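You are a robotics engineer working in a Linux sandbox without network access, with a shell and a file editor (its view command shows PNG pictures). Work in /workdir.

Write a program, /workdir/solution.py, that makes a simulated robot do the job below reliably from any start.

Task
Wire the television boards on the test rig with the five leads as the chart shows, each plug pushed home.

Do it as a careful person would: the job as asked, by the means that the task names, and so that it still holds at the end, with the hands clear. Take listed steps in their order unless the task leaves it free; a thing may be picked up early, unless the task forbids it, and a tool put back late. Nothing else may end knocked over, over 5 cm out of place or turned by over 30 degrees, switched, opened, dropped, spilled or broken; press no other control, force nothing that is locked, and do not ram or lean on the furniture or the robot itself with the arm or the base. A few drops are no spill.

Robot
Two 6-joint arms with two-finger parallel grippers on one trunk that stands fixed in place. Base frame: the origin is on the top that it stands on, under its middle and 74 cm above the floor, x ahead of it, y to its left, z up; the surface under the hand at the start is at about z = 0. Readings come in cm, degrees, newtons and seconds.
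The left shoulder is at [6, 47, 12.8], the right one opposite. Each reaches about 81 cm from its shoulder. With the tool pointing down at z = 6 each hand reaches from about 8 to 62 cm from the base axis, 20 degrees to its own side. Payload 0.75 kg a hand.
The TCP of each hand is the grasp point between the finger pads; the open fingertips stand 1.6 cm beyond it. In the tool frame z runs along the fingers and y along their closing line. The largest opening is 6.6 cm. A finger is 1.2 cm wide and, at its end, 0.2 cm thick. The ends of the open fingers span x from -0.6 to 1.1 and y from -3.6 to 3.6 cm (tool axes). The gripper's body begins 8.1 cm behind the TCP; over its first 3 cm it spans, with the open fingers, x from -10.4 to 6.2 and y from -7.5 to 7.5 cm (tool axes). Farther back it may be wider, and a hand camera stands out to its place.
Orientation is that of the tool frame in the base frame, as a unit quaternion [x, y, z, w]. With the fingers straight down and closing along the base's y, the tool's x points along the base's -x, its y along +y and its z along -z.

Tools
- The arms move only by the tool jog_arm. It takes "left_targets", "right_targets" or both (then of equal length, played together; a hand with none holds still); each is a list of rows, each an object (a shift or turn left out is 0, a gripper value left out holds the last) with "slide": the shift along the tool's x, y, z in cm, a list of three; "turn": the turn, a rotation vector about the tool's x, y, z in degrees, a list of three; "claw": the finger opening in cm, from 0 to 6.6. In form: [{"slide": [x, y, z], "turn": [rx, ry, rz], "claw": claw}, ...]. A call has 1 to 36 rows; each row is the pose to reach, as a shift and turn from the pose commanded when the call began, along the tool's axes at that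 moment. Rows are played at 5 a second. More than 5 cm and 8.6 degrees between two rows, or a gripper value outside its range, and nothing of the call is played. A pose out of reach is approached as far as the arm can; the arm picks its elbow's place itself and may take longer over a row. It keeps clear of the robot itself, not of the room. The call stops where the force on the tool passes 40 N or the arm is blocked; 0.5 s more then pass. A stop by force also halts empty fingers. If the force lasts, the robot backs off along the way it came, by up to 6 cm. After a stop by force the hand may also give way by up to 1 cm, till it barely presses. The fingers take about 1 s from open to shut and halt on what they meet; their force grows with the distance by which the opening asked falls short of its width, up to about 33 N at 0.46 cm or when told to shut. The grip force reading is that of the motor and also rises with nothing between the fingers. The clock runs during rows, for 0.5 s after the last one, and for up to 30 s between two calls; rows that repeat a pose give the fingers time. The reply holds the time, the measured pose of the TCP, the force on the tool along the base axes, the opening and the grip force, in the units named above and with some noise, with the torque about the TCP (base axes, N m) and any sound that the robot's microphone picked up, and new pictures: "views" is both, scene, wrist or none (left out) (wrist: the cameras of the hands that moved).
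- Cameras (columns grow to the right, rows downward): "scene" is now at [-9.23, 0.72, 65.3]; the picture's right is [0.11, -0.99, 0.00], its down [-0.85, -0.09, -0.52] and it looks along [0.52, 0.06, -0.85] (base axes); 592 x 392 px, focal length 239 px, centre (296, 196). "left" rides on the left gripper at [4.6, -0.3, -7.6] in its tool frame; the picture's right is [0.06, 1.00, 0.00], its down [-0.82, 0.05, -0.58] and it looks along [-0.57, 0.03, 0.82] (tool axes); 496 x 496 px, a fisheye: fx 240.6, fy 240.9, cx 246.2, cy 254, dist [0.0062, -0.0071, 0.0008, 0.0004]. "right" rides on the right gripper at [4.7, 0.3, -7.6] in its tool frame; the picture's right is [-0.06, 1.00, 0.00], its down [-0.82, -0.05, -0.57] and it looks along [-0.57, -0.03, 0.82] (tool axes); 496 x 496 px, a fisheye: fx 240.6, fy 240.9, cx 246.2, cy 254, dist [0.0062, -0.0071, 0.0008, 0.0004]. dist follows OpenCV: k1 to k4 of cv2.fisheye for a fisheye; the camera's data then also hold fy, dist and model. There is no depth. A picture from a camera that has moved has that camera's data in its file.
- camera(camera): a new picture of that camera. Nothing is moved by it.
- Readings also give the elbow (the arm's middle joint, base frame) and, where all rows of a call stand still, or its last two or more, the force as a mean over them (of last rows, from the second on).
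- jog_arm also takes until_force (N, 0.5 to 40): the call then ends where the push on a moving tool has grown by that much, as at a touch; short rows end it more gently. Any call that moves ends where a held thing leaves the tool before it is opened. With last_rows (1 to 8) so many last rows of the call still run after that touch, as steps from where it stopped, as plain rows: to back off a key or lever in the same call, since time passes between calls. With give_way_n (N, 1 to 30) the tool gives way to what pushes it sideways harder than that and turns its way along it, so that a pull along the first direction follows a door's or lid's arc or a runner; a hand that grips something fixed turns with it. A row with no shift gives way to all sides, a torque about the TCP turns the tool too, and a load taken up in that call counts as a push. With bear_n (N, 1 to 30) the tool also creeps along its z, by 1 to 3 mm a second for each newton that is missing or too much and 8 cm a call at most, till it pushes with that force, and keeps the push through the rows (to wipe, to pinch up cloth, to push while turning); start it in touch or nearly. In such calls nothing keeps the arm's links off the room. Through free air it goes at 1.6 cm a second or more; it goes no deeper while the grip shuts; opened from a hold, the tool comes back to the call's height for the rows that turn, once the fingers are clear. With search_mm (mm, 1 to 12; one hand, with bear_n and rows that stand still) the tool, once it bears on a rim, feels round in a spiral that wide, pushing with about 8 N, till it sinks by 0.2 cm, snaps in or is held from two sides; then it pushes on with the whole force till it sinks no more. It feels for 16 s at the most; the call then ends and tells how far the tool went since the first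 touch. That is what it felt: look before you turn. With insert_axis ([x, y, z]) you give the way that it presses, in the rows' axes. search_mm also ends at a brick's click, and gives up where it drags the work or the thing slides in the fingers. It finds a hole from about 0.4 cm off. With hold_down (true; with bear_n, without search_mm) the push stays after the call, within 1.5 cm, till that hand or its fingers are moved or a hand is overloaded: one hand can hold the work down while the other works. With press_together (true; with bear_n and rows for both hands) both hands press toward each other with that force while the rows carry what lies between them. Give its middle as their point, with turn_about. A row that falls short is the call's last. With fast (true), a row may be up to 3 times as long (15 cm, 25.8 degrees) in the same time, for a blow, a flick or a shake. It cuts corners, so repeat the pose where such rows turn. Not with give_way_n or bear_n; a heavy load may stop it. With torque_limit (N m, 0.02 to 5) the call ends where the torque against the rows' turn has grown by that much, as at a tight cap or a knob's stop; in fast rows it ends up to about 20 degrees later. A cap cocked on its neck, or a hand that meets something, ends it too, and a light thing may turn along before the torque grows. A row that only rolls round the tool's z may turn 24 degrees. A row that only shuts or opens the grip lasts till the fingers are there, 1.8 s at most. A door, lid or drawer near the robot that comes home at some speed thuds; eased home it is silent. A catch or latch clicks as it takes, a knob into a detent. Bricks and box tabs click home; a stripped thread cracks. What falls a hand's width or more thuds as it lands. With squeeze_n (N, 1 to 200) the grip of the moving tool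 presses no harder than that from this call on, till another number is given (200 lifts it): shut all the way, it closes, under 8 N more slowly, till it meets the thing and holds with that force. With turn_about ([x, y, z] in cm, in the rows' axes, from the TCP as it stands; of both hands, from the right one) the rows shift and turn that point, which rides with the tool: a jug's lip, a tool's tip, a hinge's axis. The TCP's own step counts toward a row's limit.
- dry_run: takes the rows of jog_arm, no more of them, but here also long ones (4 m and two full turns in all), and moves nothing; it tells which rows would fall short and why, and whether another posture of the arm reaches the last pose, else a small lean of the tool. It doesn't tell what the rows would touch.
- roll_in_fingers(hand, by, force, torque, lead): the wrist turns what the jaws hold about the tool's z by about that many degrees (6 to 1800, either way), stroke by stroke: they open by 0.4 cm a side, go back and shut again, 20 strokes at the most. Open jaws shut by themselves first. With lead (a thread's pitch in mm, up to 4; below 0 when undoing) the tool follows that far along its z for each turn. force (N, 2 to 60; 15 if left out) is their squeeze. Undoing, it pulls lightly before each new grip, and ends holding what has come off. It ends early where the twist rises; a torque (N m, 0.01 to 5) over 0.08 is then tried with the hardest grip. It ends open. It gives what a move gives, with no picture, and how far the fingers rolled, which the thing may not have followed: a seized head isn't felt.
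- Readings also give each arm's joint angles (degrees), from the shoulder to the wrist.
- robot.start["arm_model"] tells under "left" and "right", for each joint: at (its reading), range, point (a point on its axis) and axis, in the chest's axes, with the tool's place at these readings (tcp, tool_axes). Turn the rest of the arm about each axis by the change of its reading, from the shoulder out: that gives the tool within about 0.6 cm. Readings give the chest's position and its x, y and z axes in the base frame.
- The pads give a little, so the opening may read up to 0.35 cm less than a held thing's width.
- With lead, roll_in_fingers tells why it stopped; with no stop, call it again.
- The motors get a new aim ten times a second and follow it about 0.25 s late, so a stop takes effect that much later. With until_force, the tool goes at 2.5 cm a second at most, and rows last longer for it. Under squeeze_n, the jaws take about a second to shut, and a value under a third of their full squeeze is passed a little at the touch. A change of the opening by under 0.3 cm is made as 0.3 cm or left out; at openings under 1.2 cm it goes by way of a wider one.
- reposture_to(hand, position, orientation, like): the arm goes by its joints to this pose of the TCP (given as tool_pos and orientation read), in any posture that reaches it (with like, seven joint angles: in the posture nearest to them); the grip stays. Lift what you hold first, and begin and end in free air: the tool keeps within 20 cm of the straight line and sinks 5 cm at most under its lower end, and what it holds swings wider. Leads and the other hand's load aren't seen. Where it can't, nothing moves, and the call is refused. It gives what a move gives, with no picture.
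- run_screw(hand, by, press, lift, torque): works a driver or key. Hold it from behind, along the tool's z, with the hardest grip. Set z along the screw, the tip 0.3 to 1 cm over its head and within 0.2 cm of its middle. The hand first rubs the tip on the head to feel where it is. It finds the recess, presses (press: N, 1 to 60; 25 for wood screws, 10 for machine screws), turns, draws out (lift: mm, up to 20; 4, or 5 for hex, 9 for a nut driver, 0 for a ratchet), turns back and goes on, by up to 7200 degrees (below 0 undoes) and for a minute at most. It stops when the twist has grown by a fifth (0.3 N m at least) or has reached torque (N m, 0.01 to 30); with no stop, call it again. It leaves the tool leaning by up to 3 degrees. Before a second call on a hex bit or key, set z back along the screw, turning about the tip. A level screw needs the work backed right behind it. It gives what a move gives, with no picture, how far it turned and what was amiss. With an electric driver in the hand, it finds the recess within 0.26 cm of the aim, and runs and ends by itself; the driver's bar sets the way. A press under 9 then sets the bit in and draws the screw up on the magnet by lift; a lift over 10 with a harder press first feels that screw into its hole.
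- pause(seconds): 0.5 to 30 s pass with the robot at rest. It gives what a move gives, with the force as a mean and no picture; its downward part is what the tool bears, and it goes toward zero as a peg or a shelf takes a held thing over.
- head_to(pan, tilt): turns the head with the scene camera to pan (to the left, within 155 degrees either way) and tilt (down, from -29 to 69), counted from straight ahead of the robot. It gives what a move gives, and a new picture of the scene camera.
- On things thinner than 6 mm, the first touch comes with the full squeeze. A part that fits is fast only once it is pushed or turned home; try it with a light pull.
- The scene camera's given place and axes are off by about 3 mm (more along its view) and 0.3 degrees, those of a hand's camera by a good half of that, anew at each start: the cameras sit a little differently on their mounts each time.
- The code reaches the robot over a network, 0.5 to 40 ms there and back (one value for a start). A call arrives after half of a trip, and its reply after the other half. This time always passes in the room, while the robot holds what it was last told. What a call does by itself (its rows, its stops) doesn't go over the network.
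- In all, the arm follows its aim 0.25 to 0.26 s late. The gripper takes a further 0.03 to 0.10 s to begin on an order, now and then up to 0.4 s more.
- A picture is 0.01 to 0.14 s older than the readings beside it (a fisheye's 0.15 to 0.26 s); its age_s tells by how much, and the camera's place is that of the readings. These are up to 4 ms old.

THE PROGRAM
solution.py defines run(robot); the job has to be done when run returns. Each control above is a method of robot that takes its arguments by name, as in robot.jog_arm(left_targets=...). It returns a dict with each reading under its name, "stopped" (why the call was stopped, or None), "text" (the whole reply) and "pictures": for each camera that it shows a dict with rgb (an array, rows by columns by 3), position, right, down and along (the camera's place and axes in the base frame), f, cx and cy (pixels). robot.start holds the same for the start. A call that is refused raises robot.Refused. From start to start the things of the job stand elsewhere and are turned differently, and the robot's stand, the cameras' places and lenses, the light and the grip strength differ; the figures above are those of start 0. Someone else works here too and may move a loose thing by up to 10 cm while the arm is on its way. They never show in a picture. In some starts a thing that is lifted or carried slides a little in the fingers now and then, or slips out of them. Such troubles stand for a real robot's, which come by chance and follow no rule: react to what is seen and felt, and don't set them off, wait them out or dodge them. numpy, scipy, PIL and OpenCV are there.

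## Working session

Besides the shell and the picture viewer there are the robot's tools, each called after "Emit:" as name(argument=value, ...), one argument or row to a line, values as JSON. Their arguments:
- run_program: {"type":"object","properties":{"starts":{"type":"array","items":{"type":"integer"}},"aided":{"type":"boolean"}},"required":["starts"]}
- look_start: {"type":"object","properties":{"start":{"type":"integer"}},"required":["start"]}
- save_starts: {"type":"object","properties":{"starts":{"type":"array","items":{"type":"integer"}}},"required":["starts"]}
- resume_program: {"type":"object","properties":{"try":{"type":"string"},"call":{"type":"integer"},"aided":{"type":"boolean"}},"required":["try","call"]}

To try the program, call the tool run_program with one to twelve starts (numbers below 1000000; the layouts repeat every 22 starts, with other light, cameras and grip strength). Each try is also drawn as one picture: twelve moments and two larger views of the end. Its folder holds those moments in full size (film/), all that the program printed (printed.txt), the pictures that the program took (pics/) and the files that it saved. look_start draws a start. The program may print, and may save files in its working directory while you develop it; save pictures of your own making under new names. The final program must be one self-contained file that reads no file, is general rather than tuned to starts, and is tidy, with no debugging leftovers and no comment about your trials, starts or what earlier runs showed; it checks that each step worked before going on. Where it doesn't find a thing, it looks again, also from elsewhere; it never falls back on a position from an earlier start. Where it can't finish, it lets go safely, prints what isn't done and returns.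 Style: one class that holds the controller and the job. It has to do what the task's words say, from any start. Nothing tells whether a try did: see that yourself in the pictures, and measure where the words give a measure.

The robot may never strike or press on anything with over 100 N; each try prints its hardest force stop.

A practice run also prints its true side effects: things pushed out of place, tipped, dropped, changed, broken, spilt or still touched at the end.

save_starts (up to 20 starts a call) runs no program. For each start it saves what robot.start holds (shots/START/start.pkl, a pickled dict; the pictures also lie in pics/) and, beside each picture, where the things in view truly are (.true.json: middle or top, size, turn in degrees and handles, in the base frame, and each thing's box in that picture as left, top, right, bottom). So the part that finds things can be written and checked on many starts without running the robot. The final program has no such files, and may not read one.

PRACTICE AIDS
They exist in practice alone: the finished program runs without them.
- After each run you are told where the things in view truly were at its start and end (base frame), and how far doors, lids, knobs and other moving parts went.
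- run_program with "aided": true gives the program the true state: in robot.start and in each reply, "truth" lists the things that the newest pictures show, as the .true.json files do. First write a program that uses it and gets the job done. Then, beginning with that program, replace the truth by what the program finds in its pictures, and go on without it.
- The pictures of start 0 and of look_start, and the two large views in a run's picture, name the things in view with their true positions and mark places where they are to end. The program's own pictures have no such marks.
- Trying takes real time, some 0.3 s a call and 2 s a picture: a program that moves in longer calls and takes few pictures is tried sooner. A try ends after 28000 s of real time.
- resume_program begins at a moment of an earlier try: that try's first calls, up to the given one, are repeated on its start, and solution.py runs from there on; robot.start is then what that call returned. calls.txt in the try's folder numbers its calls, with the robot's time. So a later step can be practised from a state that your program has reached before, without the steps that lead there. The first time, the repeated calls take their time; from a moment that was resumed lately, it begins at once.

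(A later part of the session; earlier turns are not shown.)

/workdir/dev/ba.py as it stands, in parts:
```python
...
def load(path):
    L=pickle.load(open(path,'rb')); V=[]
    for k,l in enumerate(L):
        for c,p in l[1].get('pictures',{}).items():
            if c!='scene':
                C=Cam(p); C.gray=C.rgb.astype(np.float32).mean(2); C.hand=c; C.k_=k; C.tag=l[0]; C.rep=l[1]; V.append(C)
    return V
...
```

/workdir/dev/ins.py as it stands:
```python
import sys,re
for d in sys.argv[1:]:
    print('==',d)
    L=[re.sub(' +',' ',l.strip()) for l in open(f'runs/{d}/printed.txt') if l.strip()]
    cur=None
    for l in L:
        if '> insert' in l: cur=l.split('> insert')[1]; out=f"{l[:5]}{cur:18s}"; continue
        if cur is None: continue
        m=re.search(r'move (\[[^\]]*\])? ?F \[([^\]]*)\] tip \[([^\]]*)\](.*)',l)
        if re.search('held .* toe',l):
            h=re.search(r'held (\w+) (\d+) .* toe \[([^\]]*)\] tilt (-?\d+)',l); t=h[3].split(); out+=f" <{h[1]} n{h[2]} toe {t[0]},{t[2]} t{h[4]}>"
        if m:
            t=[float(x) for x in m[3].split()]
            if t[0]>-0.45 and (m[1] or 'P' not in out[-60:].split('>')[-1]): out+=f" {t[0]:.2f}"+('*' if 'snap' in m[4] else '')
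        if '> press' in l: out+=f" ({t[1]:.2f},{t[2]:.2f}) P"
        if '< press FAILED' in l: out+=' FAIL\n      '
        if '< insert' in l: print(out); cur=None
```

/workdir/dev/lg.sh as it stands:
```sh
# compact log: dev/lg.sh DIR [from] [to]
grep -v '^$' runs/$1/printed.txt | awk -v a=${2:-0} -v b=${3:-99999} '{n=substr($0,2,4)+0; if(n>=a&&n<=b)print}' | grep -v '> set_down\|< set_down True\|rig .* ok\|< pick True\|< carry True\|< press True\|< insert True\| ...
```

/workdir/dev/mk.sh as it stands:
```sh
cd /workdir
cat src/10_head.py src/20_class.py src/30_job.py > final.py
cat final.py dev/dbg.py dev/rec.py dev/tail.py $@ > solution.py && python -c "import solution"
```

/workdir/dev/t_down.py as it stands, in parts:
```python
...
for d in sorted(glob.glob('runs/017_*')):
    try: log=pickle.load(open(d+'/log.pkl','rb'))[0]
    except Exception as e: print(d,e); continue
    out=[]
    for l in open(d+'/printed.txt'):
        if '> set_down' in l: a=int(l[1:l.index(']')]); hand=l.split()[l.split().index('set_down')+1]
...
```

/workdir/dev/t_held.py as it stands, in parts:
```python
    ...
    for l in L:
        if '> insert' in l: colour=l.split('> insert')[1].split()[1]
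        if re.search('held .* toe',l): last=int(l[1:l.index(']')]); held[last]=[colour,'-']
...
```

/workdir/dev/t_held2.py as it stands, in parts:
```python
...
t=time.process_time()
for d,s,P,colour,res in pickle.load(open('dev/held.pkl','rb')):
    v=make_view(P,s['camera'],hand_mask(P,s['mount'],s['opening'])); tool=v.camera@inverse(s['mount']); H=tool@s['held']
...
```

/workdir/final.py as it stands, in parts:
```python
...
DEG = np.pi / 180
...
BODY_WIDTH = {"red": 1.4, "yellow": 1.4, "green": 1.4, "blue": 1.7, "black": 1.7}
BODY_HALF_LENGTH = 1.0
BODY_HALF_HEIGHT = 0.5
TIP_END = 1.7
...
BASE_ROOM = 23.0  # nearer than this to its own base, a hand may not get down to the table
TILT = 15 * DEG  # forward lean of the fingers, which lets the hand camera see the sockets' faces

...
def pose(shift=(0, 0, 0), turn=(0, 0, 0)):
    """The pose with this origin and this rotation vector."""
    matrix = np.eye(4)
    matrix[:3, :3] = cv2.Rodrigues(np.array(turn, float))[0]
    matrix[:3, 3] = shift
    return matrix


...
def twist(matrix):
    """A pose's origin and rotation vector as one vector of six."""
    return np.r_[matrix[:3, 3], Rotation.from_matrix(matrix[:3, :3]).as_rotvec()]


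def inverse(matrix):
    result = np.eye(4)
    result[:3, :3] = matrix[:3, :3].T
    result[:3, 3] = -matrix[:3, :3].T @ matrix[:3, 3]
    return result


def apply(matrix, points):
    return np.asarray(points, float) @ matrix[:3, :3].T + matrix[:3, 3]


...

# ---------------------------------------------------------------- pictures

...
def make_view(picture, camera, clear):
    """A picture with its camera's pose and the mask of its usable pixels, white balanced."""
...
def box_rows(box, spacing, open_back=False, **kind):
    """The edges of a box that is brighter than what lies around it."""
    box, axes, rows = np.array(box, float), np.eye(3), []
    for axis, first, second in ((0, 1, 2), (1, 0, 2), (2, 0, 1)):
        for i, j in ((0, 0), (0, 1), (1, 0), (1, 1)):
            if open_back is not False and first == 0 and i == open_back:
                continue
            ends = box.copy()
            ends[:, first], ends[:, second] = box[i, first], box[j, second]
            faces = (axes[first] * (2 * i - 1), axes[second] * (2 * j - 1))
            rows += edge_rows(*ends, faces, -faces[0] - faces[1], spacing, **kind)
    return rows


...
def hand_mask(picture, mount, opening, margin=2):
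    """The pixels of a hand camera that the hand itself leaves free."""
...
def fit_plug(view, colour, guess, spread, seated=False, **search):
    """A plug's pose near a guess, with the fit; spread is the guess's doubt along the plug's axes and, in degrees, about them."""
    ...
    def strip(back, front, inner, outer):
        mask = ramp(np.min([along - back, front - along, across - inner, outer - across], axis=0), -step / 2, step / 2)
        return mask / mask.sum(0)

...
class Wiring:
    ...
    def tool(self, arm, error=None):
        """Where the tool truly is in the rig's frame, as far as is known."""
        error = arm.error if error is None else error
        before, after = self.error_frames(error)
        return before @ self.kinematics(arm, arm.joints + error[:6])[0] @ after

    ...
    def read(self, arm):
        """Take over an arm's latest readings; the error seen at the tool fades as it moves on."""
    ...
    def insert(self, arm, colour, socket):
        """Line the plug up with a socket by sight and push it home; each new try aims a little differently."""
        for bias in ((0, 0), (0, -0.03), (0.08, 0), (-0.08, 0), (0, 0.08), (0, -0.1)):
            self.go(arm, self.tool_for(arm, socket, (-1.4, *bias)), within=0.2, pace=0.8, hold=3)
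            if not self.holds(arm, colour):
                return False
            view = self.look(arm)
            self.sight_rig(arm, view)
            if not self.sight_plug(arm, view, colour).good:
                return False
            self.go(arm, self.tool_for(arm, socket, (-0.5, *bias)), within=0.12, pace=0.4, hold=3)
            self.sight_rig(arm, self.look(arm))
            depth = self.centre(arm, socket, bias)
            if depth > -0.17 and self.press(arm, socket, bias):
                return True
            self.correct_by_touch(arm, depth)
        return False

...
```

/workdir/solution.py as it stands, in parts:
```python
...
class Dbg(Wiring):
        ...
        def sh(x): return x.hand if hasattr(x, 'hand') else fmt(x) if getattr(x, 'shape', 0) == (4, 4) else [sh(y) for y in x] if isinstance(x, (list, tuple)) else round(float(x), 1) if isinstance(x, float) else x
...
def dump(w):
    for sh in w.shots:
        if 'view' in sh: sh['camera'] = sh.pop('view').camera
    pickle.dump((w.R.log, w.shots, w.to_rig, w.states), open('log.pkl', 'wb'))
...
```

```bash
cd /workdir && cat > dev/t_held3.py <<'E'
import sys,pickle,glob,re; sys.path.insert(0,'.')
import solution
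from final import *
np.set_printoptions(precision=2,suppress=True,linewidth=200)
out=[]
for d in sorted(glob.glob('runs/01[3-7]_*')):
    try: log,shots,_,_=pickle.load(open(d+'/log.pkl','rb'))
    except Exception: continue
    lines=[l for l in open(d+'/printed.txt') if l.strip()]
    for n,l in enumerate(lines):
        if re.search(r'\] +held ',l):
            c=int(l[1:l.index(']')]); sh=[s for s in shots if s['call']==c][0]
            colour=[m for m in lines[:n] if '> insert' in m][-1].split()[-2]
            res='?'
            for m in lines[n+1:]:
                if '< press True' in m: res='ok';break
                if '< press FAILED' in m or re.search(r'\] +held ',m): res='FAIL';break
                if '< insert' in m: res='quit';break
            out.append((d,sh,log[c][2]['pictures'][sh['hand']],colour,res))
    del log
pickle.dump(out,open('dev/held.pkl','wb')); print(len(out))
E
python dev/t_held3.py; cat > dev/t_held4.py <<'E'
import sys,pickle,time; sys.path.insert(0,'.')
from final import *
np.set_printoptions(precision=2,suppress=True,linewidth=200)
for k,(d,s,P,colour,res) in enumerate(pickle.load(open('dev/held.pkl','rb'))):
    v=make_view(P,s['camera'],hand_mask(P,s['mount'],s['opening'])); tool=v.camera@inverse(s['mount']); H=tool@s['held']
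    fit=fit_plug(v,colour,H,(0.15,0.04,0.1,1,2,1.2),span=6)
    if fit.share>=0.9: continue
    guesses=[H@pose((0,0,z),(0,p*DEG,0)) for z in (-0.3,0.1) for p in (-14,0,14)]
    b=max([fit_plug(v,colour,g,(0.5,0.04,0.25,1,7,1.2),span=22) for g in guesses],key=lambda f:f.share)
    dd=twist(inverse(H)@b.pose); tip=apply(inverse(fit.pose)@b.pose,(TIP_END,0,0))-(TIP_END,0,0)
    print(k,d[5:],s['call'],colour,res,'near',fit.count,round(fit.share,2),'wide',b.count,round(b.share,2),'tip',tip,'pitch',round(dd[4]/DEG),'tipx',apply(fit.pose,(TIP_END,0,0))[[0,2]])
E
python dev/t_held4.py
```

```text
248
6 013_start0 260 black ok near 20 0.83 wide 22 0.92 tip [ 0.11  0.   -0.08] pitch -2 tipx [-1.31  3.69]
12 013_start14 158 yellow FAIL near 16 0.89 wide 17 1.0 tip [ 0.32 -0.02 -0.31] pitch 7 tipx [-1.4   3.58]
13 013_start14 176 yellow FAIL near 15 0.88 wide 17 1.0 tip [ 0.28 -0.01 -0.23] pitch 4 tipx [-1.13  3.58]
14 013_start14 195 yellow FAIL near 15 0.88 wide 15 0.88 tip [ 0.3  -0.01 -0.2 ] pitch -1 tipx [-1.3   3.92]
15 013_start14 215 yellow ok near 15 0.88 wide 17 1.0 tip [ 0.32 -0.01 -0.22] pitch -2 tipx [-1.36  3.82]
18 013_start14 330 green quit near 15 0.75 wide 23 0.88 tip [-0.05  0.01  0.5 ] pitch -24 tipx [-1.2   3.93]
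21 013_start14 432 black ok near 21 0.88 wide 22 0.88 tip [ 0.09  0.   -0.07] pitch -2 tipx [-1.2   3.66]
26 013_start3 120 yellow quit near 13 0.72 wide 22 0.85 tip [-0.07  0.    0.44] pitch -20 tipx [-1.3   4.05]
27 013_start3 146 yellow ok near 16 0.89 wide 18 1.0 tip [ 0.19 -0.   -0.15] pitch -2 tipx [-1.32  3.77]
30 013_start3 256 green ok near 17 0.81 wide 20 0.91 tip [ 0.09 -0.01 -0.08] pitch -2 tipx [-1.44  3.71]
37 015_start1 271 black quit near 15 0.62 wide 27 0.87 tip [-0.15 -0.03  0.67] pitch -30 tipx [-1.24  3.82]
44 015_start10 87 blue ok near 20 0.87 wide 22 1.0 tip [ 0.17 -0.   -0.12] pitch -2 tipx [-1.13  3.8 ]
51 015_start10 356 black ok near 20 0.83 wide 19 0.83 tip [ 0.13 -0.01 -0.1 ] pitch -2 tipx [-1.3   3.73]
61 015_start12 344 black ok near 21 0.88 wide 21 0.88 tip [ 0.09  0.   -0.06] pitch -2 tipx [-1.17  3.76]
65 015_start2 48 blue ok near 21 0.88 wide 23 1.0 tip [ 0.01 -0.   -0.04] pitch 3 tipx [-1.24  3.79]
67 015_start2 122 yellow FAIL near 14 0.74 wide 23 0.88 tip [-0.01  0.01  0.32] pitch -16 tipx [-1.15  4.03]
68 015_start2 134 yellow ok near 15 0.6 wide 16 0.84 tip [ 0.17 -0.01 -0.45] pitch 10 tipx [-1.45  3.65]
69 015_start2 166 yellow ok near 15 0.83 wide 18 0.9 tip [ 0.12  0.   -0.07] pitch -4 tipx [-1.39  3.74]
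74 015_start2 340 red ok near 16 0.89 wide 18 1.0 tip [ 0.03  0.01 -0.05] pitch 2 tipx [-1.19  3.73]
78 015_start3 119 yellow ok near 14 0.78 wide 22 0.85 tip [-0.03  0.    0.44] pitch -23 tipx [-1.43  4.1 ]
81 015_start3 223 green ok near 15 0.83 wide 17 0.89 tip [ 0.17 -0.   -0.15] pitch -2 tipx [-1.39  3.78]
89 015_start4 149 yellow FAIL near 14 0.78 wide 18 1.0 tip [ 0.21  0.   -0.14] pitch -5 tipx [-1.31  3.7 ]
95 015_start4 330 black ok near 19 0.83 wide 19 0.83 tip [ 0.12 -0.   -0.1 ] pitch -1 tipx [-1.37  3.7 ]
102 015_start5 190 green ok near 16 0.89 wide 17 1.0 tip [ 0.26 -0.01 -0.21] pitch -3 tipx [-1.49  3.55]
104 015_start5 258 black FAIL near 20 0.87 wide 20 0.87 tip [ 0.03  0.   -0.03] pitch 1 tipx [-1.2   3.81]
105 015_start5 273 black ok near 20 0.87 wide 20 0.87 tip [ 0.05  0.   -0.03] pitch -1 tipx [-1.31  3.71]
106 015_start5 309 black ok near 22 0.88 wide 22 0.88 tip [ 0.07 -0.   -0.05] pitch -2 tipx [-1.51  3.6 ]
110 015_start6 79 blue ok near 23 0.88 wide 28 1.0 tip [ 0.06 -0.01  0.02] pitch -5 tipx [-1.54  3.77]
111 015_start6 118 yellow ok near 16 0.8 wide 24 0.92 tip [-0.06  0.02  0.51] pitch -24 tipx [-1.2   3.95]
116 015_start6 284 black ok near 21 0.88 wide 21 0.88 tip [ 0.08  0.   -0.06] pitch -2 tipx [-1.4   3.76]
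123 016_start13 200 green ok near 17 0.89 wide 17 1.0 tip [ 0.23 -0.01 -0.18] pitch -3 tipx [-1.26  3.58]
125 016_start13 274 black ok near 19 0.86 wide 20 0.83 tip [ 0.06  0.   -0.04] pitch 0 tipx [-1.06  3.7 ]
132 016_start15 158 yellow ok near 15 0.88 wide 17 1.0 tip [ 0.11 -0.01 -0.13] pitch 0 tipx [-1.39  3.75]
136 016_start15 312 black ok near 21 0.88 wide 21 0.88 tip [ 0.07 -0.   -0.06] pitch 1 tipx [-1.16  3.76]
140 016_start16 125 blue ok near 17 0.77 wide 22 1.0 tip [ 0.2  -0.   -0.15] pitch -2 tipx [-1.07  3.73]
145 016_start16 304 black ok near 23 0.88 wide 21 0.91 tip [ 0.1  -0.   -0.07] pitch -2 tipx [-1.43  3.87]
146 016_start16 335 black ok near 21 0.88 wide 21 0.88 tip [ 0.04 -0.   -0.03] pitch 0 tipx [-1.38  3.92]
147 016_start16 369 red FAIL near 20 0.83 wide 28 1.0 tip [0.03 0.   0.32] pitch -19 tipx [-1.45  3.61]
148 016_start16 383 red FAIL near 20 0.83 wide 26 0.93 tip [-0.11  0.    0.62] pitch -25 tipx [-1.21  3.91]
149 016_start16 395 red FAIL near 20 0.83 wide 27 0.96 tip [ 0.02 -0.    0.26] pitch -14 tipx [-1.54  3.91]
150 016_start16 407 red ok near 16 0.67 wide 28 1.0 tip [-0.05  0.    0.12] pitch -17 tipx [-1.42  3.98]
156 016_start17 236 green ok near 16 0.8 wide 20 1.0 tip [ 0.13 -0.01 -0.1 ] pitch -3 tipx [-1.53  3.36]
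158 016_start17 333 black FAIL near 19 0.86 wide 20 0.87 tip [ 0.04  0.   -0.03] pitch 0 tipx [-1.33  3.87]
159 016_start17 347 black ok near 20 0.83 wide 20 0.83 tip [ 0.11  0.   -0.08] pitch -2 tipx [-1.29  3.95]
160 016_start17 407 black ok near 19 0.86 wide 19 0.86 tip [ 0.13 -0.   -0.08] pitch -4 tipx [-1.33  3.89]
165 016_start18 117 yellow quit near 14 0.78 wide 24 0.92 tip [-0.06  0.02  0.51] pitch -25 tipx [-1.22  3.95]
166 016_start18 143 yellow ok near 16 0.89 wide 17 1.0 tip [ 0.21 -0.02 -0.17] pitch -2 tipx [-1.25  3.75]
168 016_start18 215 green ok near 17 0.89 wide 20 1.0 tip [ 0.15 -0.01 -0.12] pitch -2 tipx [-1.36  3.48]
172 016_start18 350 red ok near 15 0.83 wide 19 1.0 tip [ 0.18 -0.   -0.12] pitch -4 tipx [-1.3   3.63]
173 016_start18 385 red ok near 16 0.89 wide 18 1.0 tip [ 0.13 -0.   -0.12] pitch -1 tipx [-1.34  3.77]
180 016_start7 290 black ok near 19 0.86 wide 19 0.86 tip [ 0.08  0.   -0.06] pitch -1 tipx [-1.45  3.95]
181 016_start7 323 black ok near 19 0.83 wide 19 0.83 tip [ 0.07 -0.   -0.06] pitch 0 tipx [-1.23  3.82]
184 016_start8 49 blue ok near 21 0.88 wide 30 1.0 tip [ 0.08 -0.01  0.35] pitch -25 tipx [-1.11  3.86]
186 016_start8 119 yellow ok near 16 0.89 wide 16 0.94 tip [ 0.15  0.01 -0.11] pitch -1 tipx [-1.3   3.82]
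187 016_start8 154 yellow FAIL near 15 0.79 wide 18 0.9 tip [ 0.12  0.   -0.07] pitch -4 tipx [-1.29  3.7 ]
192 016_start8 316 black ok near 20 0.83 wide 19 0.83 tip [ 0.04 -0.   -0.04] pitch 1 tipx [-1.19  3.79]
198 016_start9 162 yellow ok near 16 0.89 wide 16 0.89 tip [0.   0.   0.03] pitch 0 tipx [-1.14  3.73]
202 016_start9 303 black ok near 22 0.88 wide 23 0.92 tip [-0.03  0.    0.02] pitch 1 tipx [-1.36  3.89]
205 016_start9 433 green ok near 15 0.88 wide 18 1.0 tip [ 0.21 -0.01 -0.17] pitch -1 tipx [-1.23  3.77]
207 017_start10 84 blue ok near 21 0.88 wide 24 1.0 tip [ 0.19  0.   -0.14] pitch -2 tipx [-1.26  3.82]
212 017_start10 295 black quit near 17 0.71 wide 27 0.87 tip [-0.12 -0.01  0.63] pitch -28 tipx [-1.28  3.9 ]
213 017_start10 320 black ok near 22 0.88 wide 22 0.88 tip [ 0.08  0.01 -0.06] pitch -1 tipx [-1.24  3.68]
221 017_start16 240 green ok near 15 0.71 wide 26 1.0 tip [ 0.08 -0.   -0.01] pitch -12 tipx [-1.45  3.83]
223 017_start16 314 black ok near 22 0.88 wide 22 0.88 tip [ 0.06 -0.   -0.05] pitch -1 tipx [-1.42  3.82]
224 017_start16 350 black ok near 22 0.88 wide 22 0.88 tip [ 0.07  0.   -0.04] pitch -4 tipx [-1.39  3.92]
227 017_start19 50 blue ok near 21 0.84 wide 22 0.92 tip [-0.04  0.   -0.05] pitch 3 tipx [-1.21  3.82]
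236 017_start19 399 red quit near 14 0.78 wide 24 0.92 tip [-0.1  -0.01  0.59] pitch -26 tipx [-1.23  3.87]
244 017_start3 307 black ok near 22 0.88 wide 23 0.92 tip [ 0.1   0.   -0.08] pitch -1 tipx [-1.11  3.87]
247 017_start3 439 red ok near 18 0.82 wide 21 0.91 tip [-0.02 -0.    0.04] pitch -3 tipx [-1.54  3.73]
```

```bash
cd /workdir && python - <<'E'
def sub(path, old, new):
    s=open(path).read(); assert s.count(old)==1,(path,old,s.count(old)); open(path,'w').write(s.replace(old,new))
sub('src/30_job.py','(-1.4, *bias)','(-STAND_OFF, *bias)')
sub('src/10_head.py','TILT = 15 * DEG ','STAND_OFF = 1.8  # this far before a socket, a held plug\'s pale tip shows against the dark gap under it\nTILT = 15 * DEG ')
E
sh dev/mk.sh; grep -n STAND_OFF final.py
```

```text
72:STAND_OFF = 1.8  # this far before a socket, a held plug's pale tip shows against the dark gap under it
1086:            self.go(arm, self.tool_for(arm, socket, (-STAND_OFF, *bias)), within=0.2, pace=0.8, hold=3)
```

Emit:
run_program(
  starts=[110,121,124,111,128,114],
  aided=true,
)

```text
start 110: the program ran to its end; ended at 761 s after 557 calls; force stops 0; side effects: none; picture: runs/018_start110/film.png
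truly, at the start (base frame, cm): red lead middle [18.8, 29.3, 0.3]; red plug middle [24.3, 36.0, 0.5], turned -60.0 degrees; red plug middle [27.3, 31.1, 0.5], turned -58.0 degrees; black lead middle [19.0, 26.0, 0.5]; black plug middle [27.7, 24.6, 0.5], turned -120.0 degrees; black plug middle [25.0, 20.1, 0.5], turned -111.0 degrees; blue lead middle [18.8, -20.1, 0.4]; blue plug middle [24.4, -12.9, 0.5], turned -56.0 degrees; blue plug middle [27.3, -18.5, 0.5], turned -56.0 degrees; yellow lead middle [15.5, -27.6, 0.4]; yellow plug middle [26.4, -25.9, 0.5], turned -111.0 degrees; yellow plug middle [21.5, -35.9, 0.5], turned -110.0 degrees; green lead middle [13.5, 5.2, 0.2]; green plug middle [25.7, 10.7, 0.5], turned -108.0 degrees; green plug middle [20.1, -6.5, 0.5], turned -108.0 degrees; wiring chart middle [55.4, 9.3, 11.5], turned -89.0 degrees
truly, at the end (base frame, cm): red lead middle [22.8, 24.9, 3.4]; red plug middle [30.9, 29.0, 4.0], turned -90.0 degrees; red plug middle [31.0, 20.7, 4.0], turned -90.0 degrees; black lead middle [22.8, 11.2, 3.0]; black plug middle [31.0, 14.8, 4.0], turned -90.0 degrees; black plug middle [31.0, 7.5, 4.0], turned -90.0 degrees; blue lead middle [22.9, -10.8, 2.4]; blue plug middle [30.9, -8.1, 4.0], turned -90.0 degrees; blue plug middle [30.9, -14.4, 4.0], turned -90.0 degrees; yellow lead middle [22.7, -11.8, 2.4]; yellow plug middle [30.9, -2.9, 4.0], turned -90.0 degrees; yellow plug middle [30.9, -20.6, 4.0], turned -90.0 degrees; green lead middle [23.1, -12.1, 3.0]; green plug middle [31.0, 2.3, 4.0], turned -90.0 degrees; green plug middle [30.9, -26.4, 4.0], turned -90.0 degrees; wiring chart middle [55.4, 9.3, 11.5], turned -89.0 degrees
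  -0.04 -0.01] yaw 0.7 roll 0.7 pitch -0.6
[549]  rig right ok 152 0.99 [-0.07 -0.01 -0.11] [-0.1   0.19  0.09] at [ -2.5  -17.18  10.1 ]
[549]  seated 7 home 37 1.0 [ 0.02 -0.02 -0.01] yaw 0.4 roll -0.2 pitch -0.8
[549]  seated 8 home 29 0.88 [ 0.02 -0.07 -0.03] yaw -1.9 roll -1.3 pitch -0.2
[554]  rig right ok 107 0.97 [-0.01 -0.12 -0.18] [-0.33  0.25 -0.  ] at [ -2.49 -29.02  10.  ]
[554]  seated 9 home 38 0.83 [-0.02 -0.03  0.01] yaw 0.8 roll 2.2 pitch -0.7
All five leads are plugged home.

start 121: the program ran to its end; ended at 620 s after 464 calls; force stops 0; side effects: none; picture: runs/018_start121/film.png
truly, at the start (base frame, cm): red lead middle [11.3, 23.6, 0.3]; red plug middle [19.2, 27.8, 0.5], turned -82.0 degrees; red plug middle [19.7, 21.7, 0.5], turned -80.0 degrees; black lead middle [16.5, 16.0, 0.3]; black plug middle [24.7, 17.4, 0.5], turned -108.0 degrees; black plug middle [24.1, 10.4, 0.5], turned -108.0 degrees; blue lead middle [18.2, -13.2, 0.3]; blue plug middle [26.5, -10.0, 0.5], turned -90.0 degrees; blue plug middle [26.4, -16.5, 0.5], turned -90.0 degrees; yellow lead middle [14.9, -26.5, 0.3]; yellow plug middle [24.8, -22.5, 0.5], turned -100.0 degrees; yellow plug middle [22.8, -33.8, 0.5], turned -100.0 degrees; green lead middle [15.8, -3.3, 0.3]; green plug middle [26.5, 4.7, 0.5], turned -95.0 degrees; green plug middle [24.8, -13.2, 0.5], turned -95.0 degrees; wiring chart middle [54.9, 10.7, 11.5], turned -92.0 degrees
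truly, at the end (base frame, cm): red lead middle [22.9, 24.9, 3.0]; red plug middle [30.9, 29.0, 4.0], turned -90.0 degrees; red plug middle [31.0, 20.7, 4.0], turned -90.0 degrees; black lead middle [22.8, 11.2, 3.0]; black plug middle [30.9, 14.8, 4.0], turned -90.0 degrees; black plug middle [31.0, 7.5, 4.0], turned -90.0 degrees; blue lead middle [22.9, -11.3, 2.5]; blue plug middle [30.9, -8.1, 4.0], turned -90.0 degrees; blue plug middle [30.9, -14.4, 4.0], turned -90.0 degrees; yellow lead middle [22.6, -11.7, 2.7]; yellow plug middle [30.9, -2.9, 4.0], turned -90.0 degrees; yellow plug middle [30.9, -20.6, 4.0], turned -90.0 degrees; green lead middle [23.1, -12.1, 3.1]; green plug middle [30.9, 2.3, 4.0], turned -90.0 degrees; green plug middle [30.9, -26.4, 4.0], turned -91.0 degrees; wiring chart middle [54.9, 10.7, 11.5], turned -92.0 degrees
[ 0.01 -0.05  0.01] yaw 0.6 roll 0.3 pitch -1.5
[456]  rig right ok 153 0.97 [-0.07 -0.02 -0.07] [-0.11  0.13  0.05] at [ -2.47 -17.05   9.91]
[456]  seated 7 home 42 0.84 [ 0.   -0.02  0.01] yaw 1.2 roll 0.5 pitch -1.1
[456]  seated 8 home 30 0.91 [ 0.02 -0.06 -0.01] yaw -0.7 roll 0.7 pitch -2.2
[461]  rig right ok 99 0.97 [-0.01 -0.07 -0.17] [-0.38  0.43  0.11] at [ -2.62 -29.27   9.92]
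[461]  seated 9 home 38 0.83 [0.01 0.   0.  ] yaw 1.2 roll 2.3 pitch -2.4
All five leads are plugged home.

start 124: the program ran to its end; ended at 618 s after 459 calls; force stops 0; side effects: none; picture: runs/018_start124/film.png
truly, at the start (base frame, cm): red lead middle [17.9, 22.5, 0.3]; red plug middle [26.4, 24.9, 0.5], turned -96.0 degrees; red plug middle [25.7, 18.4, 0.5], turned -96.0 degrees; black lead middle [27.5, 12.9, 0.3]; black plug middle [34.3, 18.5, 0.5], turned -72.0 degrees; black plug middle [36.3, 12.3, 0.5], turned -72.0 degrees; blue lead middle [28.5, -23.1, 0.4]; blue plug middle [35.3, -17.3, 0.5], turned -70.0 degrees; blue plug middle [37.4, -23.4, 0.5], turned -70.0 degrees; yellow lead middle [22.9, -28.5, 0.3]; yellow plug middle [31.9, -22.6, 0.5], turned -89.0 degrees; yellow plug middle [32.1, -34.1, 0.5], turned -89.0 degrees; green lead middle [26.0, -3.3, 0.2]; green plug middle [36.8, 4.6, 0.5], turned -96.0 degrees; green plug middle [34.8, -13.3, 0.5], turned -96.0 degrees; wiring chart middle [66.5, -9.2, 11.5], turned -90.0 degrees
truly, at the end (base frame, cm): red lead middle [32.9, 14.9, 2.8]; red plug middle [40.9, 19.0, 3.9], turned -90.0 degrees; red plug middle [41.0, 10.7, 4.0], turned -90.0 degrees; black lead middle [32.8, 1.2, 3.1]; black plug middle [41.0, 4.8, 4.0], turned -90.0 degrees; black plug middle [40.9, -2.5, 4.0], turned -90.0 degrees; blue lead middle [32.9, -21.1, 2.3]; blue plug middle [40.9, -18.1, 3.9], turned -90.0 degrees; blue plug middle [40.9, -24.4, 3.9], turned -90.0 degrees; yellow lead middle [32.6, -21.8, 2.3]; yellow plug middle [40.9, -12.9, 4.0], turned -90.0 degrees; yellow plug middle [40.9, -30.6, 3.9], turned -91.0 degrees; green lead middle [33.1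, -22.1, 2.9]; green plug middle [40.9, -7.7, 4.0], turned -90.0 degrees; green plug middle [40.9, -36.4, 3.9], turned -91.0 degrees
-0.   -0.04 -0.02] yaw 0.6 roll 0.8 pitch 0.2
[451]  rig right ok 150 0.94 [-0.05 -0.03 -0.09] [-0.07 -0.08 -0.  ] at [ -2.53 -17.04  10.14]
[451]  seated 7 home 34 0.92 [-0.04 -0.05  0.02] yaw 1.1 roll 1.8 pitch 0.4
[451]  seated 8 home 25 0.74 [-0.09 -0.01 -0.02] yaw -3.0 roll -0.9 pitch 0.7
[456]  rig right ok 99 0.96 [-0.03 -0.04 -0.08] [-0.19  0.12  0.06] at [ -2.49 -29.28   9.87]
[456]  seated 9 home 33 1.0 [-0.01  0.   -0.01] yaw -0.2 roll 0.8 pitch -0.2
All five leads are plugged home.

start 111: the program ran to its end; ended at 675 s after 506 calls; force stops 0; side effects: none; picture: runs/018_start111/film.png
truly, at the start (base frame, cm): red lead middle [23.1, 44.5, 0.3]; red plug middle [31.8, 43.1, 0.5], turned -121.0 degrees; red plug middle [28.5, 37.5, 0.5], turned -121.0 degrees; black lead middle [28.8, 32.8, 0.3]; black plug middle [37.5, 30.7, 0.5], turned -127.0 degrees; black plug middle [33.6, 25.5, 0.5], turned -127.0 degrees; blue lead middle [29.7, -7.8, 0.3]; blue plug middle [38.3, -5.6, 0.5], turned -97.0 degrees; blue plug middle [37.5, -12.0, 0.5], turned -97.0 degrees; yellow lead middle [18.9, -23.9, 0.3]; yellow plug middle [27.1, -17.0, 0.5], turned -82.0 degrees; yellow plug middle [28.7, -28.4, 0.5], turned -82.0 degrees; green lead middle [27.2, 9.8, 0.2]; green plug middle [35.0, 20.7, 0.5], turned -78.0 degrees; green plug middle [38.7, 3.0, 0.5], turned -78.0 degrees; wiring chart middle [64.5, 12.0, 11.5], turned -90.0 degrees
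truly, at the end (base frame, cm): red lead middle [32.8, 29.9, 3.1]; red plug middle [40.9, 34.0, 4.0], turned -90.0 degrees; red plug middle [41.0, 25.7, 4.0], turned -90.0 degrees; black lead middle [32.8, 15.9, 2.9]; black plug middle [41.0, 19.8, 4.0], turned -90.0 degrees; black plug middle [40.9, 12.5, 3.9], turned -90.0 degrees; blue lead middle [32.9, -6.3, 2.3]; blue plug middle [40.9, -3.1, 3.9], turned -90.0 degrees; blue plug middle [40.9, -9.5, 3.9], turned -90.0 degrees; yellow lead middle [32.6, -6.9, 2.5]; yellow plug middle [40.9, 2.1, 4.0], turned -89.0 degrees; yellow plug middle [40.9, -15.7, 4.0], turned -90.0 degrees; green lead middle [33.1, -7.1, 2.9]; green plug middle [41.0, 7.3, 4.0], turned -90.0 degrees; green plug middle [40.9, -21.4, 3.9], turned -90.0 degrees; battery rest middle [11.9, -75.0, 0.6], turned -90.0 degrees
.01 -0.05 -0.01] yaw 0.4 roll 0.9 pitch -0.4
[498]  rig right ok 155 0.97 [-0.05 -0.   -0.01] [-0.02 -0.1  -0.04] at [ -2.68 -17.16  10.14]
[498]  seated 7 home 41 0.85 [-0.03 -0.06  0.01] yaw 1.1 roll 1.5 pitch 0.1
[498]  seated 8 home 26 0.79 [ 0.01 -0.06 -0.02] yaw -1.9 roll -0.1 pitch -0.6
[503]  rig right ok 113 0.97 [ 0.   -0.05 -0.05] [-0.08 -0.03  0.04] at [ -2.35 -29.26  10.02]
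[503]  seated 9 home 33 1.0 [-0.02 -0.01 -0.02] yaw -0.1 roll 0.6 pitch 0.4
All five leads are plugged home.

start 128: the program ran to its end; ended at 593 s after 444 calls; force stops 0; side effects: none; picture: runs/018_start128/film.png
truly, at the start (base frame, cm): red lead middle [23.3, 34.9, 0.3]; red plug middle [32.1, 34.1, 0.5], turned -117.0 degrees; red plug middle [29.1, 28.3, 0.5], turned -117.0 degrees; black lead middle [18.4, 16.0, 0.3]; black plug middle [26.2, 20.2, 0.5], turned -83.0 degrees; black plug middle [27.0, 13.8, 0.5], turned -83.0 degrees; blue lead middle [17.4, -17.3, 0.3]; blue plug middle [24.6, -12.1, 0.5], turned -75.0 degrees; blue plug middle [26.2, -18.4, 0.5], turned -75.0 degrees; yellow lead middle [21.3, -33.3, 0.3]; yellow plug middle [31.6, -30.4, 0.5], turned -107.0 degrees; yellow plug middle [28.3, -41.4, 0.5], turned -107.0 degrees; green lead middle [19.5, 2.4, 0.2]; green plug middle [30.2, 10.4, 0.5], turned -95.0 degrees; green plug middle [28.5, -7.5, 0.5], turned -95.0 degrees; wiring chart middle [59.6, 0.1, 11.5], turned -89.0 degrees
truly, at the end (base frame, cm): red lead middle [27.9, 19.9, 2.8]; red plug middle [35.9, 24.0, 3.9], turned -90.0 degrees; red plug middle [36.0, 15.7, 4.0], turned -90.0 degrees; black lead middle [27.8, 6.2, 3.1]; black plug middle [36.0, 9.8, 4.0], turned -90.0 degrees; black plug middle [35.9, 2.5, 4.0], turned -90.0 degrees; blue lead middle [27.8, -16.3, 2.7]; blue plug middle [35.9, -13.1, 4.0], turned -91.0 degrees; blue plug middle [35.9, -19.4, 4.0], turned -90.0 degrees; yellow lead middle [27.5, -16.7, 2.9]; yellow plug middle [35.9, -7.9, 4.0], turned -90.0 degrees; yellow plug middle [35.9, -25.6, 4.0], turned -90.0 degrees; green lead middle [28.0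, -17.1, 3.2]; green plug middle [35.9, -2.7, 4.0], turned -90.0 degrees; green plug middle [35.9, -31.4, 4.0], turned -91.0 degrees
.02 -0.06  0.01] yaw 0.1 roll 0.7 pitch -1.6
[436]  rig right ok 149 0.96 [-0.02 -0.04 -0.15] [-0.1   0.34  0.05] at [ -2.81 -17.29   9.89]
[436]  seated 7 home 41 0.85 [ 0.01 -0.02  0.01] yaw 1.6 roll 1.4 pitch -1.6
[436]  seated 8 home 29 0.88 [ 0.01 -0.05 -0.01] yaw -0.8 roll 0.1 pitch -0.4
[441]  rig right ok 101 0.95 [-0.07 -0.08 -0.19] [-0.23  0.32  0.14] at [ -2.37 -28.99   9.91]
[441]  seated 9 home 28 0.8 [-0.03 -0.03  0.01] yaw 0.9 roll 1.5 pitch -0.8
All five leads are plugged home.

start 114: the program ran to its end; ended at 584 s after 430 calls; force stops 0; side effects: none; picture: runs/018_start114/film.png
truly, at the start (base frame, cm): red lead middle [28.6, 31.2, 0.3]; red plug middle [36.4, 35.5, 0.5], turned -83.0 degrees; red plug middle [37.2, 29.0, 0.5], turned -83.0 degrees; black lead middle [29.4, 8.2, 0.3]; black plug middle [35.2, 14.9, 0.5], turned -62.0 degrees; black plug middle [38.3, 9.2, 0.5], turned -62.0 degrees; blue lead middle [26.1, -21.2, 0.3]; blue plug middle [34.4, -18.1, 0.5], turned -90.0 degrees; blue plug middle [34.3, -24.6, 0.5], turned -90.0 degrees; yellow lead middle [26.2, -35.7, 0.3]; yellow plug middle [34.1, -28.5, 0.5], turned -80.0 degrees; yellow plug middle [36.1, -39.8, 0.5], turned -80.0 degrees; green lead middle [22.4, 1.7, 0.3]; green plug middle [31.9, 11.0, 0.5], turned -88.0 degrees; green plug middle [32.7, -6.8, 0.5], turned -88.0 degrees; wiring chart middle [66.0, -1.0, 11.5], turned -89.0 degrees
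truly, at the end (base frame, cm): red lead middle [32.8, 19.9, 3.0]; red plug middle [40.9, 24.0, 4.0], turned -90.0 degrees; red plug middle [40.9, 15.7, 4.0], turned -90.0 degrees; black lead middle [32.8, 6.2, 3.0]; black plug middle [40.9, 9.8, 4.0], turned -90.0 degrees; black plug middle [41.0, 2.5, 4.0], turned -90.0 degrees; blue lead middle [32.9, -16.2, 2.4]; blue plug middle [40.9, -13.1, 4.0], turned -90.0 degrees; blue plug middle [40.9, -19.4, 4.0], turned -90.0 degrees; yellow lead middle [32.7, -16.5, 2.6]; yellow plug middle [40.9, -7.9, 3.9], turned -90.0 degrees; yellow plug middle [40.9, -25.6, 4.0], turned -90.0 degrees; green lead middle [32.7, -17.1, 2.8]; green plug middle [40.9, -2.7, 4.0], turned -90.0 degrees; green plug middle [40.9, -31.4, 4.0], turned -93.0 degrees
   -0.05 -0.01] yaw 0.5 roll 1.0 pitch -0.4
[422]  rig right ok 138 0.98 [-0.05 -0.04 -0.11] [-0.15  0.01 -0.03] at [ -2.75 -17.32   9.84]
[422]  seated 7 home 44 0.88 [-0.01 -0.03  0.01] yaw 1.2 roll 2.5 pitch -0.4
[422]  seated 8 home 28 0.85 [ 0.01 -0.06 -0.03] yaw -1.3 roll -0.9 pitch -0.0
[427]  rig right ok 94 0.97 [-0.07 -0.06 -0.1 ] [-0.32  0.06  0.07] at [ -2.46 -29.35   9.91]
[427]  seated 9 home 33 1.0 [-0.03  0.08 -0.01] yaw -2.8 roll 1.0 pitch -0.6
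All five leads are plugged home.
```

```bash
cd /workdir && for d in 018_start110 018_start121 018_start124 018_start111 018_start128 018_start114; do echo "== $d"; sh dev/lg.sh $d | grep -i 'FAIL\|BAD\|SLID\|NOT HOME\|NOTHING\|UNREACH\|NO PLAN\|blocked\|pop\|thud\|lay_aside\|OVER' | cut -c1-170; done; python dev/ins.py 018_start110 018_start121 018_start124 018_start111 018_start128 018_start114 | grep -v '^\[[ 0-9]*\] [a-z]* [a-z]* [0-9] *<ok[^<]*\*$'; grep -h 'held ok' runs/018_*/printed.txt | awk '{for(i=1;i<=NF;i++) if($i=="ok") print $(i+2)}' | sort | uniq -c
```

```text
== 018_start110
[ 10] > lay_aside green [-7.8, -14.2, -2.6, -20.4]
[ 84] held BAD 28 0.97 d [ 0.16 -0. 0. ] [-0. -1.39 -0.66] toe [ 0.38 -0. 0.46] tilt 15 w 1.58
[ 84] < insert FAILED
[ 93] > lay_aside yellow [-7.8, -14.2]
[126] < pick FAILED
[152] held BAD 31 1.0 d [-0.47 -0. -0.05] [-0.01 -1.15 -0.03] toe [ 0.87 -0.01 0.01] tilt 15 w 1.58
[152] < insert FAILED
[161] > lay_aside yellow [-7.8, -14.2]
[271] rig right BAD 10 1.0 [0. 0. 0.] [0. 0. 0.] at [-14.09 -23.62 4.02]
== 018_start121
[ 10] OVER green blue
[ 10] > lay_aside green [-7.8, -14.2, -2.6, -20.4, -9.8, -16.2]
[ 38] OVER green blue
[ 38] > lay_aside green [-7.8, -14.2, -2.6, -20.4, -9.8, -16.3]
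[196] held SLID 21 1.0 d [ 0.14 -0.02 -0.13] [ 0.04 -7.92 -0.06] toe [0.15 0.01 0.08] tilt 7 w 1.28
== 018_start124
[ 10] OVER yellow blue
[ 10] > lay_aside yellow [-7.8, -14.2, -7.1, -13.3]
[ 32] > lay_aside green [-7.8, -14.2, -2.6, -20.4]
[ 90] > lay_aside yellow [-7.8, -14.2]
[189] rig right BAD 0 0.0 [0. 0. 0.] [0. 0. 0.] at [-10.37 -23.25 3.94]
[406] rig left BAD 10 1.0 [0. 0. 0.] [0. 0. 0.] at [-13.49 34.03 4.02]
== 018_start111
[ 10] > lay_aside green [-7.8, -14.2, -2.6, -20.4]
[272] NOT OVER red black
[396] held SLID 22 1.0 d [ 0.11 -0.01 -0.24] [ 0.02 -6.41 0.3 ] toe [ 0.3 -0. 0.1] tilt 11 w 1.27
[436] seated 9 NOT HOME 33 1.0 [-0.07 0.17 0.01] yaw -6.8 roll 0.8 pitch -2.3
[441] seated 9 NOT HOME 34 1.0 [-0.05 0.13 -0. ] yaw -7.6 roll -0.4 pitch -0.4
[458] move F [2.98, 3.41, -0.02] tip [-1.87 0.16 0.02] pop
== 018_start128
[ 10] > lay_aside green [-7.8, -14.2, -2.6, -20.4]
[291] move [25. 0. -1.93] F [-12.63, -12.05, -13.05] tip [ 0.82 0.03 -0.05] stopped in row 3 (left hand): the arm was blocked; the commanded pose is now the measured one 
[384] rig left BAD 12 0.86 [0. 0. 0.] [0. 0. 0.] at [-7.41 33.95 3.95]
== 018_start114
[ 10] > lay_aside green [-7.8, -14.2, -2.6, -20.4]
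[288] move [21. 0. -1.78] F [-18.55, -1.6, -0.1] tip [ 0.75 -0.04 -0.04] stopped in row 4 (left hand): the arm was blocked; the commanded pose is now the measured one sna
[341] rig left BAD 9 1.0 [0. 0. 0.] [0. 0. 0.] at [-5.6 34.35 3.95]
== 018_start110
[ 82] right blue 7      <BAD n28 toe 0.38,0.46 t15>
[150] right blue 7      <BAD n31 toe 0.87,0.01 t15>
== 018_start121
[194] right yellow 8    <SLID n21 toe 0.15,0.08 t7> -0.05 -0.01 (0.01,-0.02) P 0.07 0.18 0.26 0.44 0.80*
== 018_start124
== 018_start111
[394] left red 0        <SLID n22 toe 0.3,0.1 t11> -0.43 -0.10 -0.06 (-0.08,-0.06) P 0.02 0.14 0.29 0.33 0.75*
== 018_start128
== 018_start114
      1 0.65
      1 0.83
      1 0.84
      2 0.88
      5 0.89
      6 0.91
      4 0.92
      1 0.93
      3 0.94
      2 0.95
      1 0.96
     32 1.0
```

```bash
cd /workdir && python - <<'E'
import ast,re
src=open('final.py').read(); t=ast.parse(src)
names=[]
for n in ast.walk(t):
    if isinstance(n,ast.FunctionDef): names.append(n.name)
for n in t.body:
    if isinstance(n,ast.Assign):
        for x in ast.walk(n.targets[0]):
            if isinstance(x,ast.Name): names.append(x.id)
    if isinstance(n,(ast.Import,ast.ImportFrom)): names+= [a.asname or a.name for a in n.names]
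print('unused',[n for n in names if len(re.findall(r'\b'+n+r'\b',src))<2])
# unused locals / args
for f in ast.walk(t):
    if isinstance(f,ast.FunctionDef):
        st={x.id for x in ast.walk(f) if isinstance(x,ast.Name) and isinstance(x.ctx,ast.Store)}|{a.arg for a in f.args.args}
        ld={x.id for x in ast.walk(f) if isinstance(x,ast.Name) and isinstance(x.ctx,ast.Load)}
        u=st-ld-{'_','self'}
        if u: print(f.name,u)
print(max(map(len,src.splitlines())), len(src.splitlines()), [i+1 for i,l in enumerate(src.splitlines()) if len(l)>130])
print(re.findall(r'truth|open\(|pickle|imwrite|print\(.*',src))
E
cp final.py solution.py; cp final.py dev/final_019.py
```

```text
unused ['__init__', 'BODY_HALF_LENGTH']
box_rows {'axis'}
136 1305 [582, 910, 1007, 1076, 1128, 1161]
['print("Not done: the rig or its chart could not be made out; nothing was wired.")', 'print("Not done: " + ", ".join(missing) if missing else "All five leads are plugged home.")']
```

```bash
cd /workdir && python - <<'E'
def sub(path, old, new):
    s=open(path).read(); assert s.count(old)==1,(path,old,s.count(old)); open(path,'w').write(s.replace(old,new))
sub('src/10_head.py','BODY_HALF_LENGTH = 1.0\n','')
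sub('src/10_head.py','for axis, first, second in ((0, 1, 2), (1, 0, 2), (2, 0, 1)):','for first, second in ((1, 2), (0, 2), (0, 1)):')
E
sh dev/mk.sh; awk 'length>124 {print NR": "length": "$0}' final.py
```

```text
454: 127:             state = settle(state, np.r_[points, points], np.r_[moved, moved], both, np.full(len(both), 2 / len(index)), 1e3)[0]
460: 128:     return SimpleNamespace(twist=state, covariance=covariance, count=int(agree.sum()), share=agree.sum() / max(signed.sum(), 1))
464: 130:     """A plug's pose near a guess, with the fit; spread is the guess's doubt along the plug's axes and, in degrees, about them."""
534: 126:     """On a grid in a frame's plane: how surely each cell shows a lead's colour, and how much lighter than the table it is."""
581: 134:         guess = pose(at_height(view, flat[:3, 3], flat[2, 3] + rise), (0, 0, heading(flat))) @ pose(turn=(roll * DEG, pitch * DEG, 0))
820: 128:                 hand=arm.hand, position=tool[:3, 3].tolist(), orientation=Rotation.from_matrix(tool[:3, :3]).as_quat().tolist(),
878: 125:         fit = fit_model(view, rig_model(self.plugged), lambda x: inverse(pose(x[:3], x[3:])) @ to_camera, prior, clear=clear,
879: 128:                         span=int(np.clip(2.5 * stray, 6, 60)), rolls=rolls, reaches=(6, 4, 3, 2, 2) if stray > 8 else (3, 2, 2))
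889: 127:         """The view of the nearer hand from a pose, or from as near to it as that arm reaches; None if it doesn't get there."""
909: 133:                 np.linalg.norm(at_height(view, fit.pose[:3, 3], MOUTH_Z) - home_pose(socket)[:3, 3]) > 2 for socket in self.plugged)]
962: 129:         points = apply(tool, np.concatenate([finger_points(part, opening, side) for part in (edges, outer) for side in (-1, 1)]))
989: 128:         kept = fit_plug(view, colour, plug, (0.3, 0.3, 0.2, 5, 5, 5), seated=plug[0, 3] > HOME_X - 1 and plug[2, 3] > 3, span=8)
1006: 131:         if not self.go(arm, hand_pose((*over(5.5)[:2, 3], TRAVEL_Z - 2), heading(plug)), over(5.5), within=0.3, hold=3, claw=OPEN):
1011: 127:         hanging = {lead for socket, lead in self.plugged.items() if lead != colour and abs(SOCKET_Y[socket] - plug[1, 3]) < 10}
1035: 126:         """Lower the fingers by steps to a pose at the table, but don't bear on that; False if they stay short of the pose."""
1054: 125:             guesses = [tool @ arm.held @ pose((0, 0, z), (0, pitch * DEG, 0)) for z in (-0.3, 0.1) for pitch in (-14, 0, 14)]
1075: 133:         lifted, above = (pose((min(place[0, 3] - 0.8, -5.5), place[1, 3], height), (0, 0, heading(place))) for place in (plug, goal))
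1101: 130:         """Set the tip on the socket's mouth and, bearing on it lightly, edge it into the middle; how deep it then seems to be."""
1127: 136:             if not self.move(arm, self.tool_for(arm, socket, (depth + 0.06, *line)), push=push, hold=3) or "snap" in self.heard[known:]:
1156: 130:             crowded += sum(10 * max(BASE_ROOM - apart(place, self.to_rig @ pose(arm.points[0])), 0) for arm in self.arms.values())
1160: 132:         return min((pose((x, y, BODY_HALF_HEIGHT), (0, 0, heading(near))) for x in np.arange(-13, -5.9, 1.0) for y in ys), key=cost)
1165: 127:         """A later lead with a plug on top of this one's loop or where a lead will hang over it, and the ys to keep it from."""
1277: 125:         """Wire the leads, inner ones before those that span them, till all are seen to be home or have had so many tries."""
```

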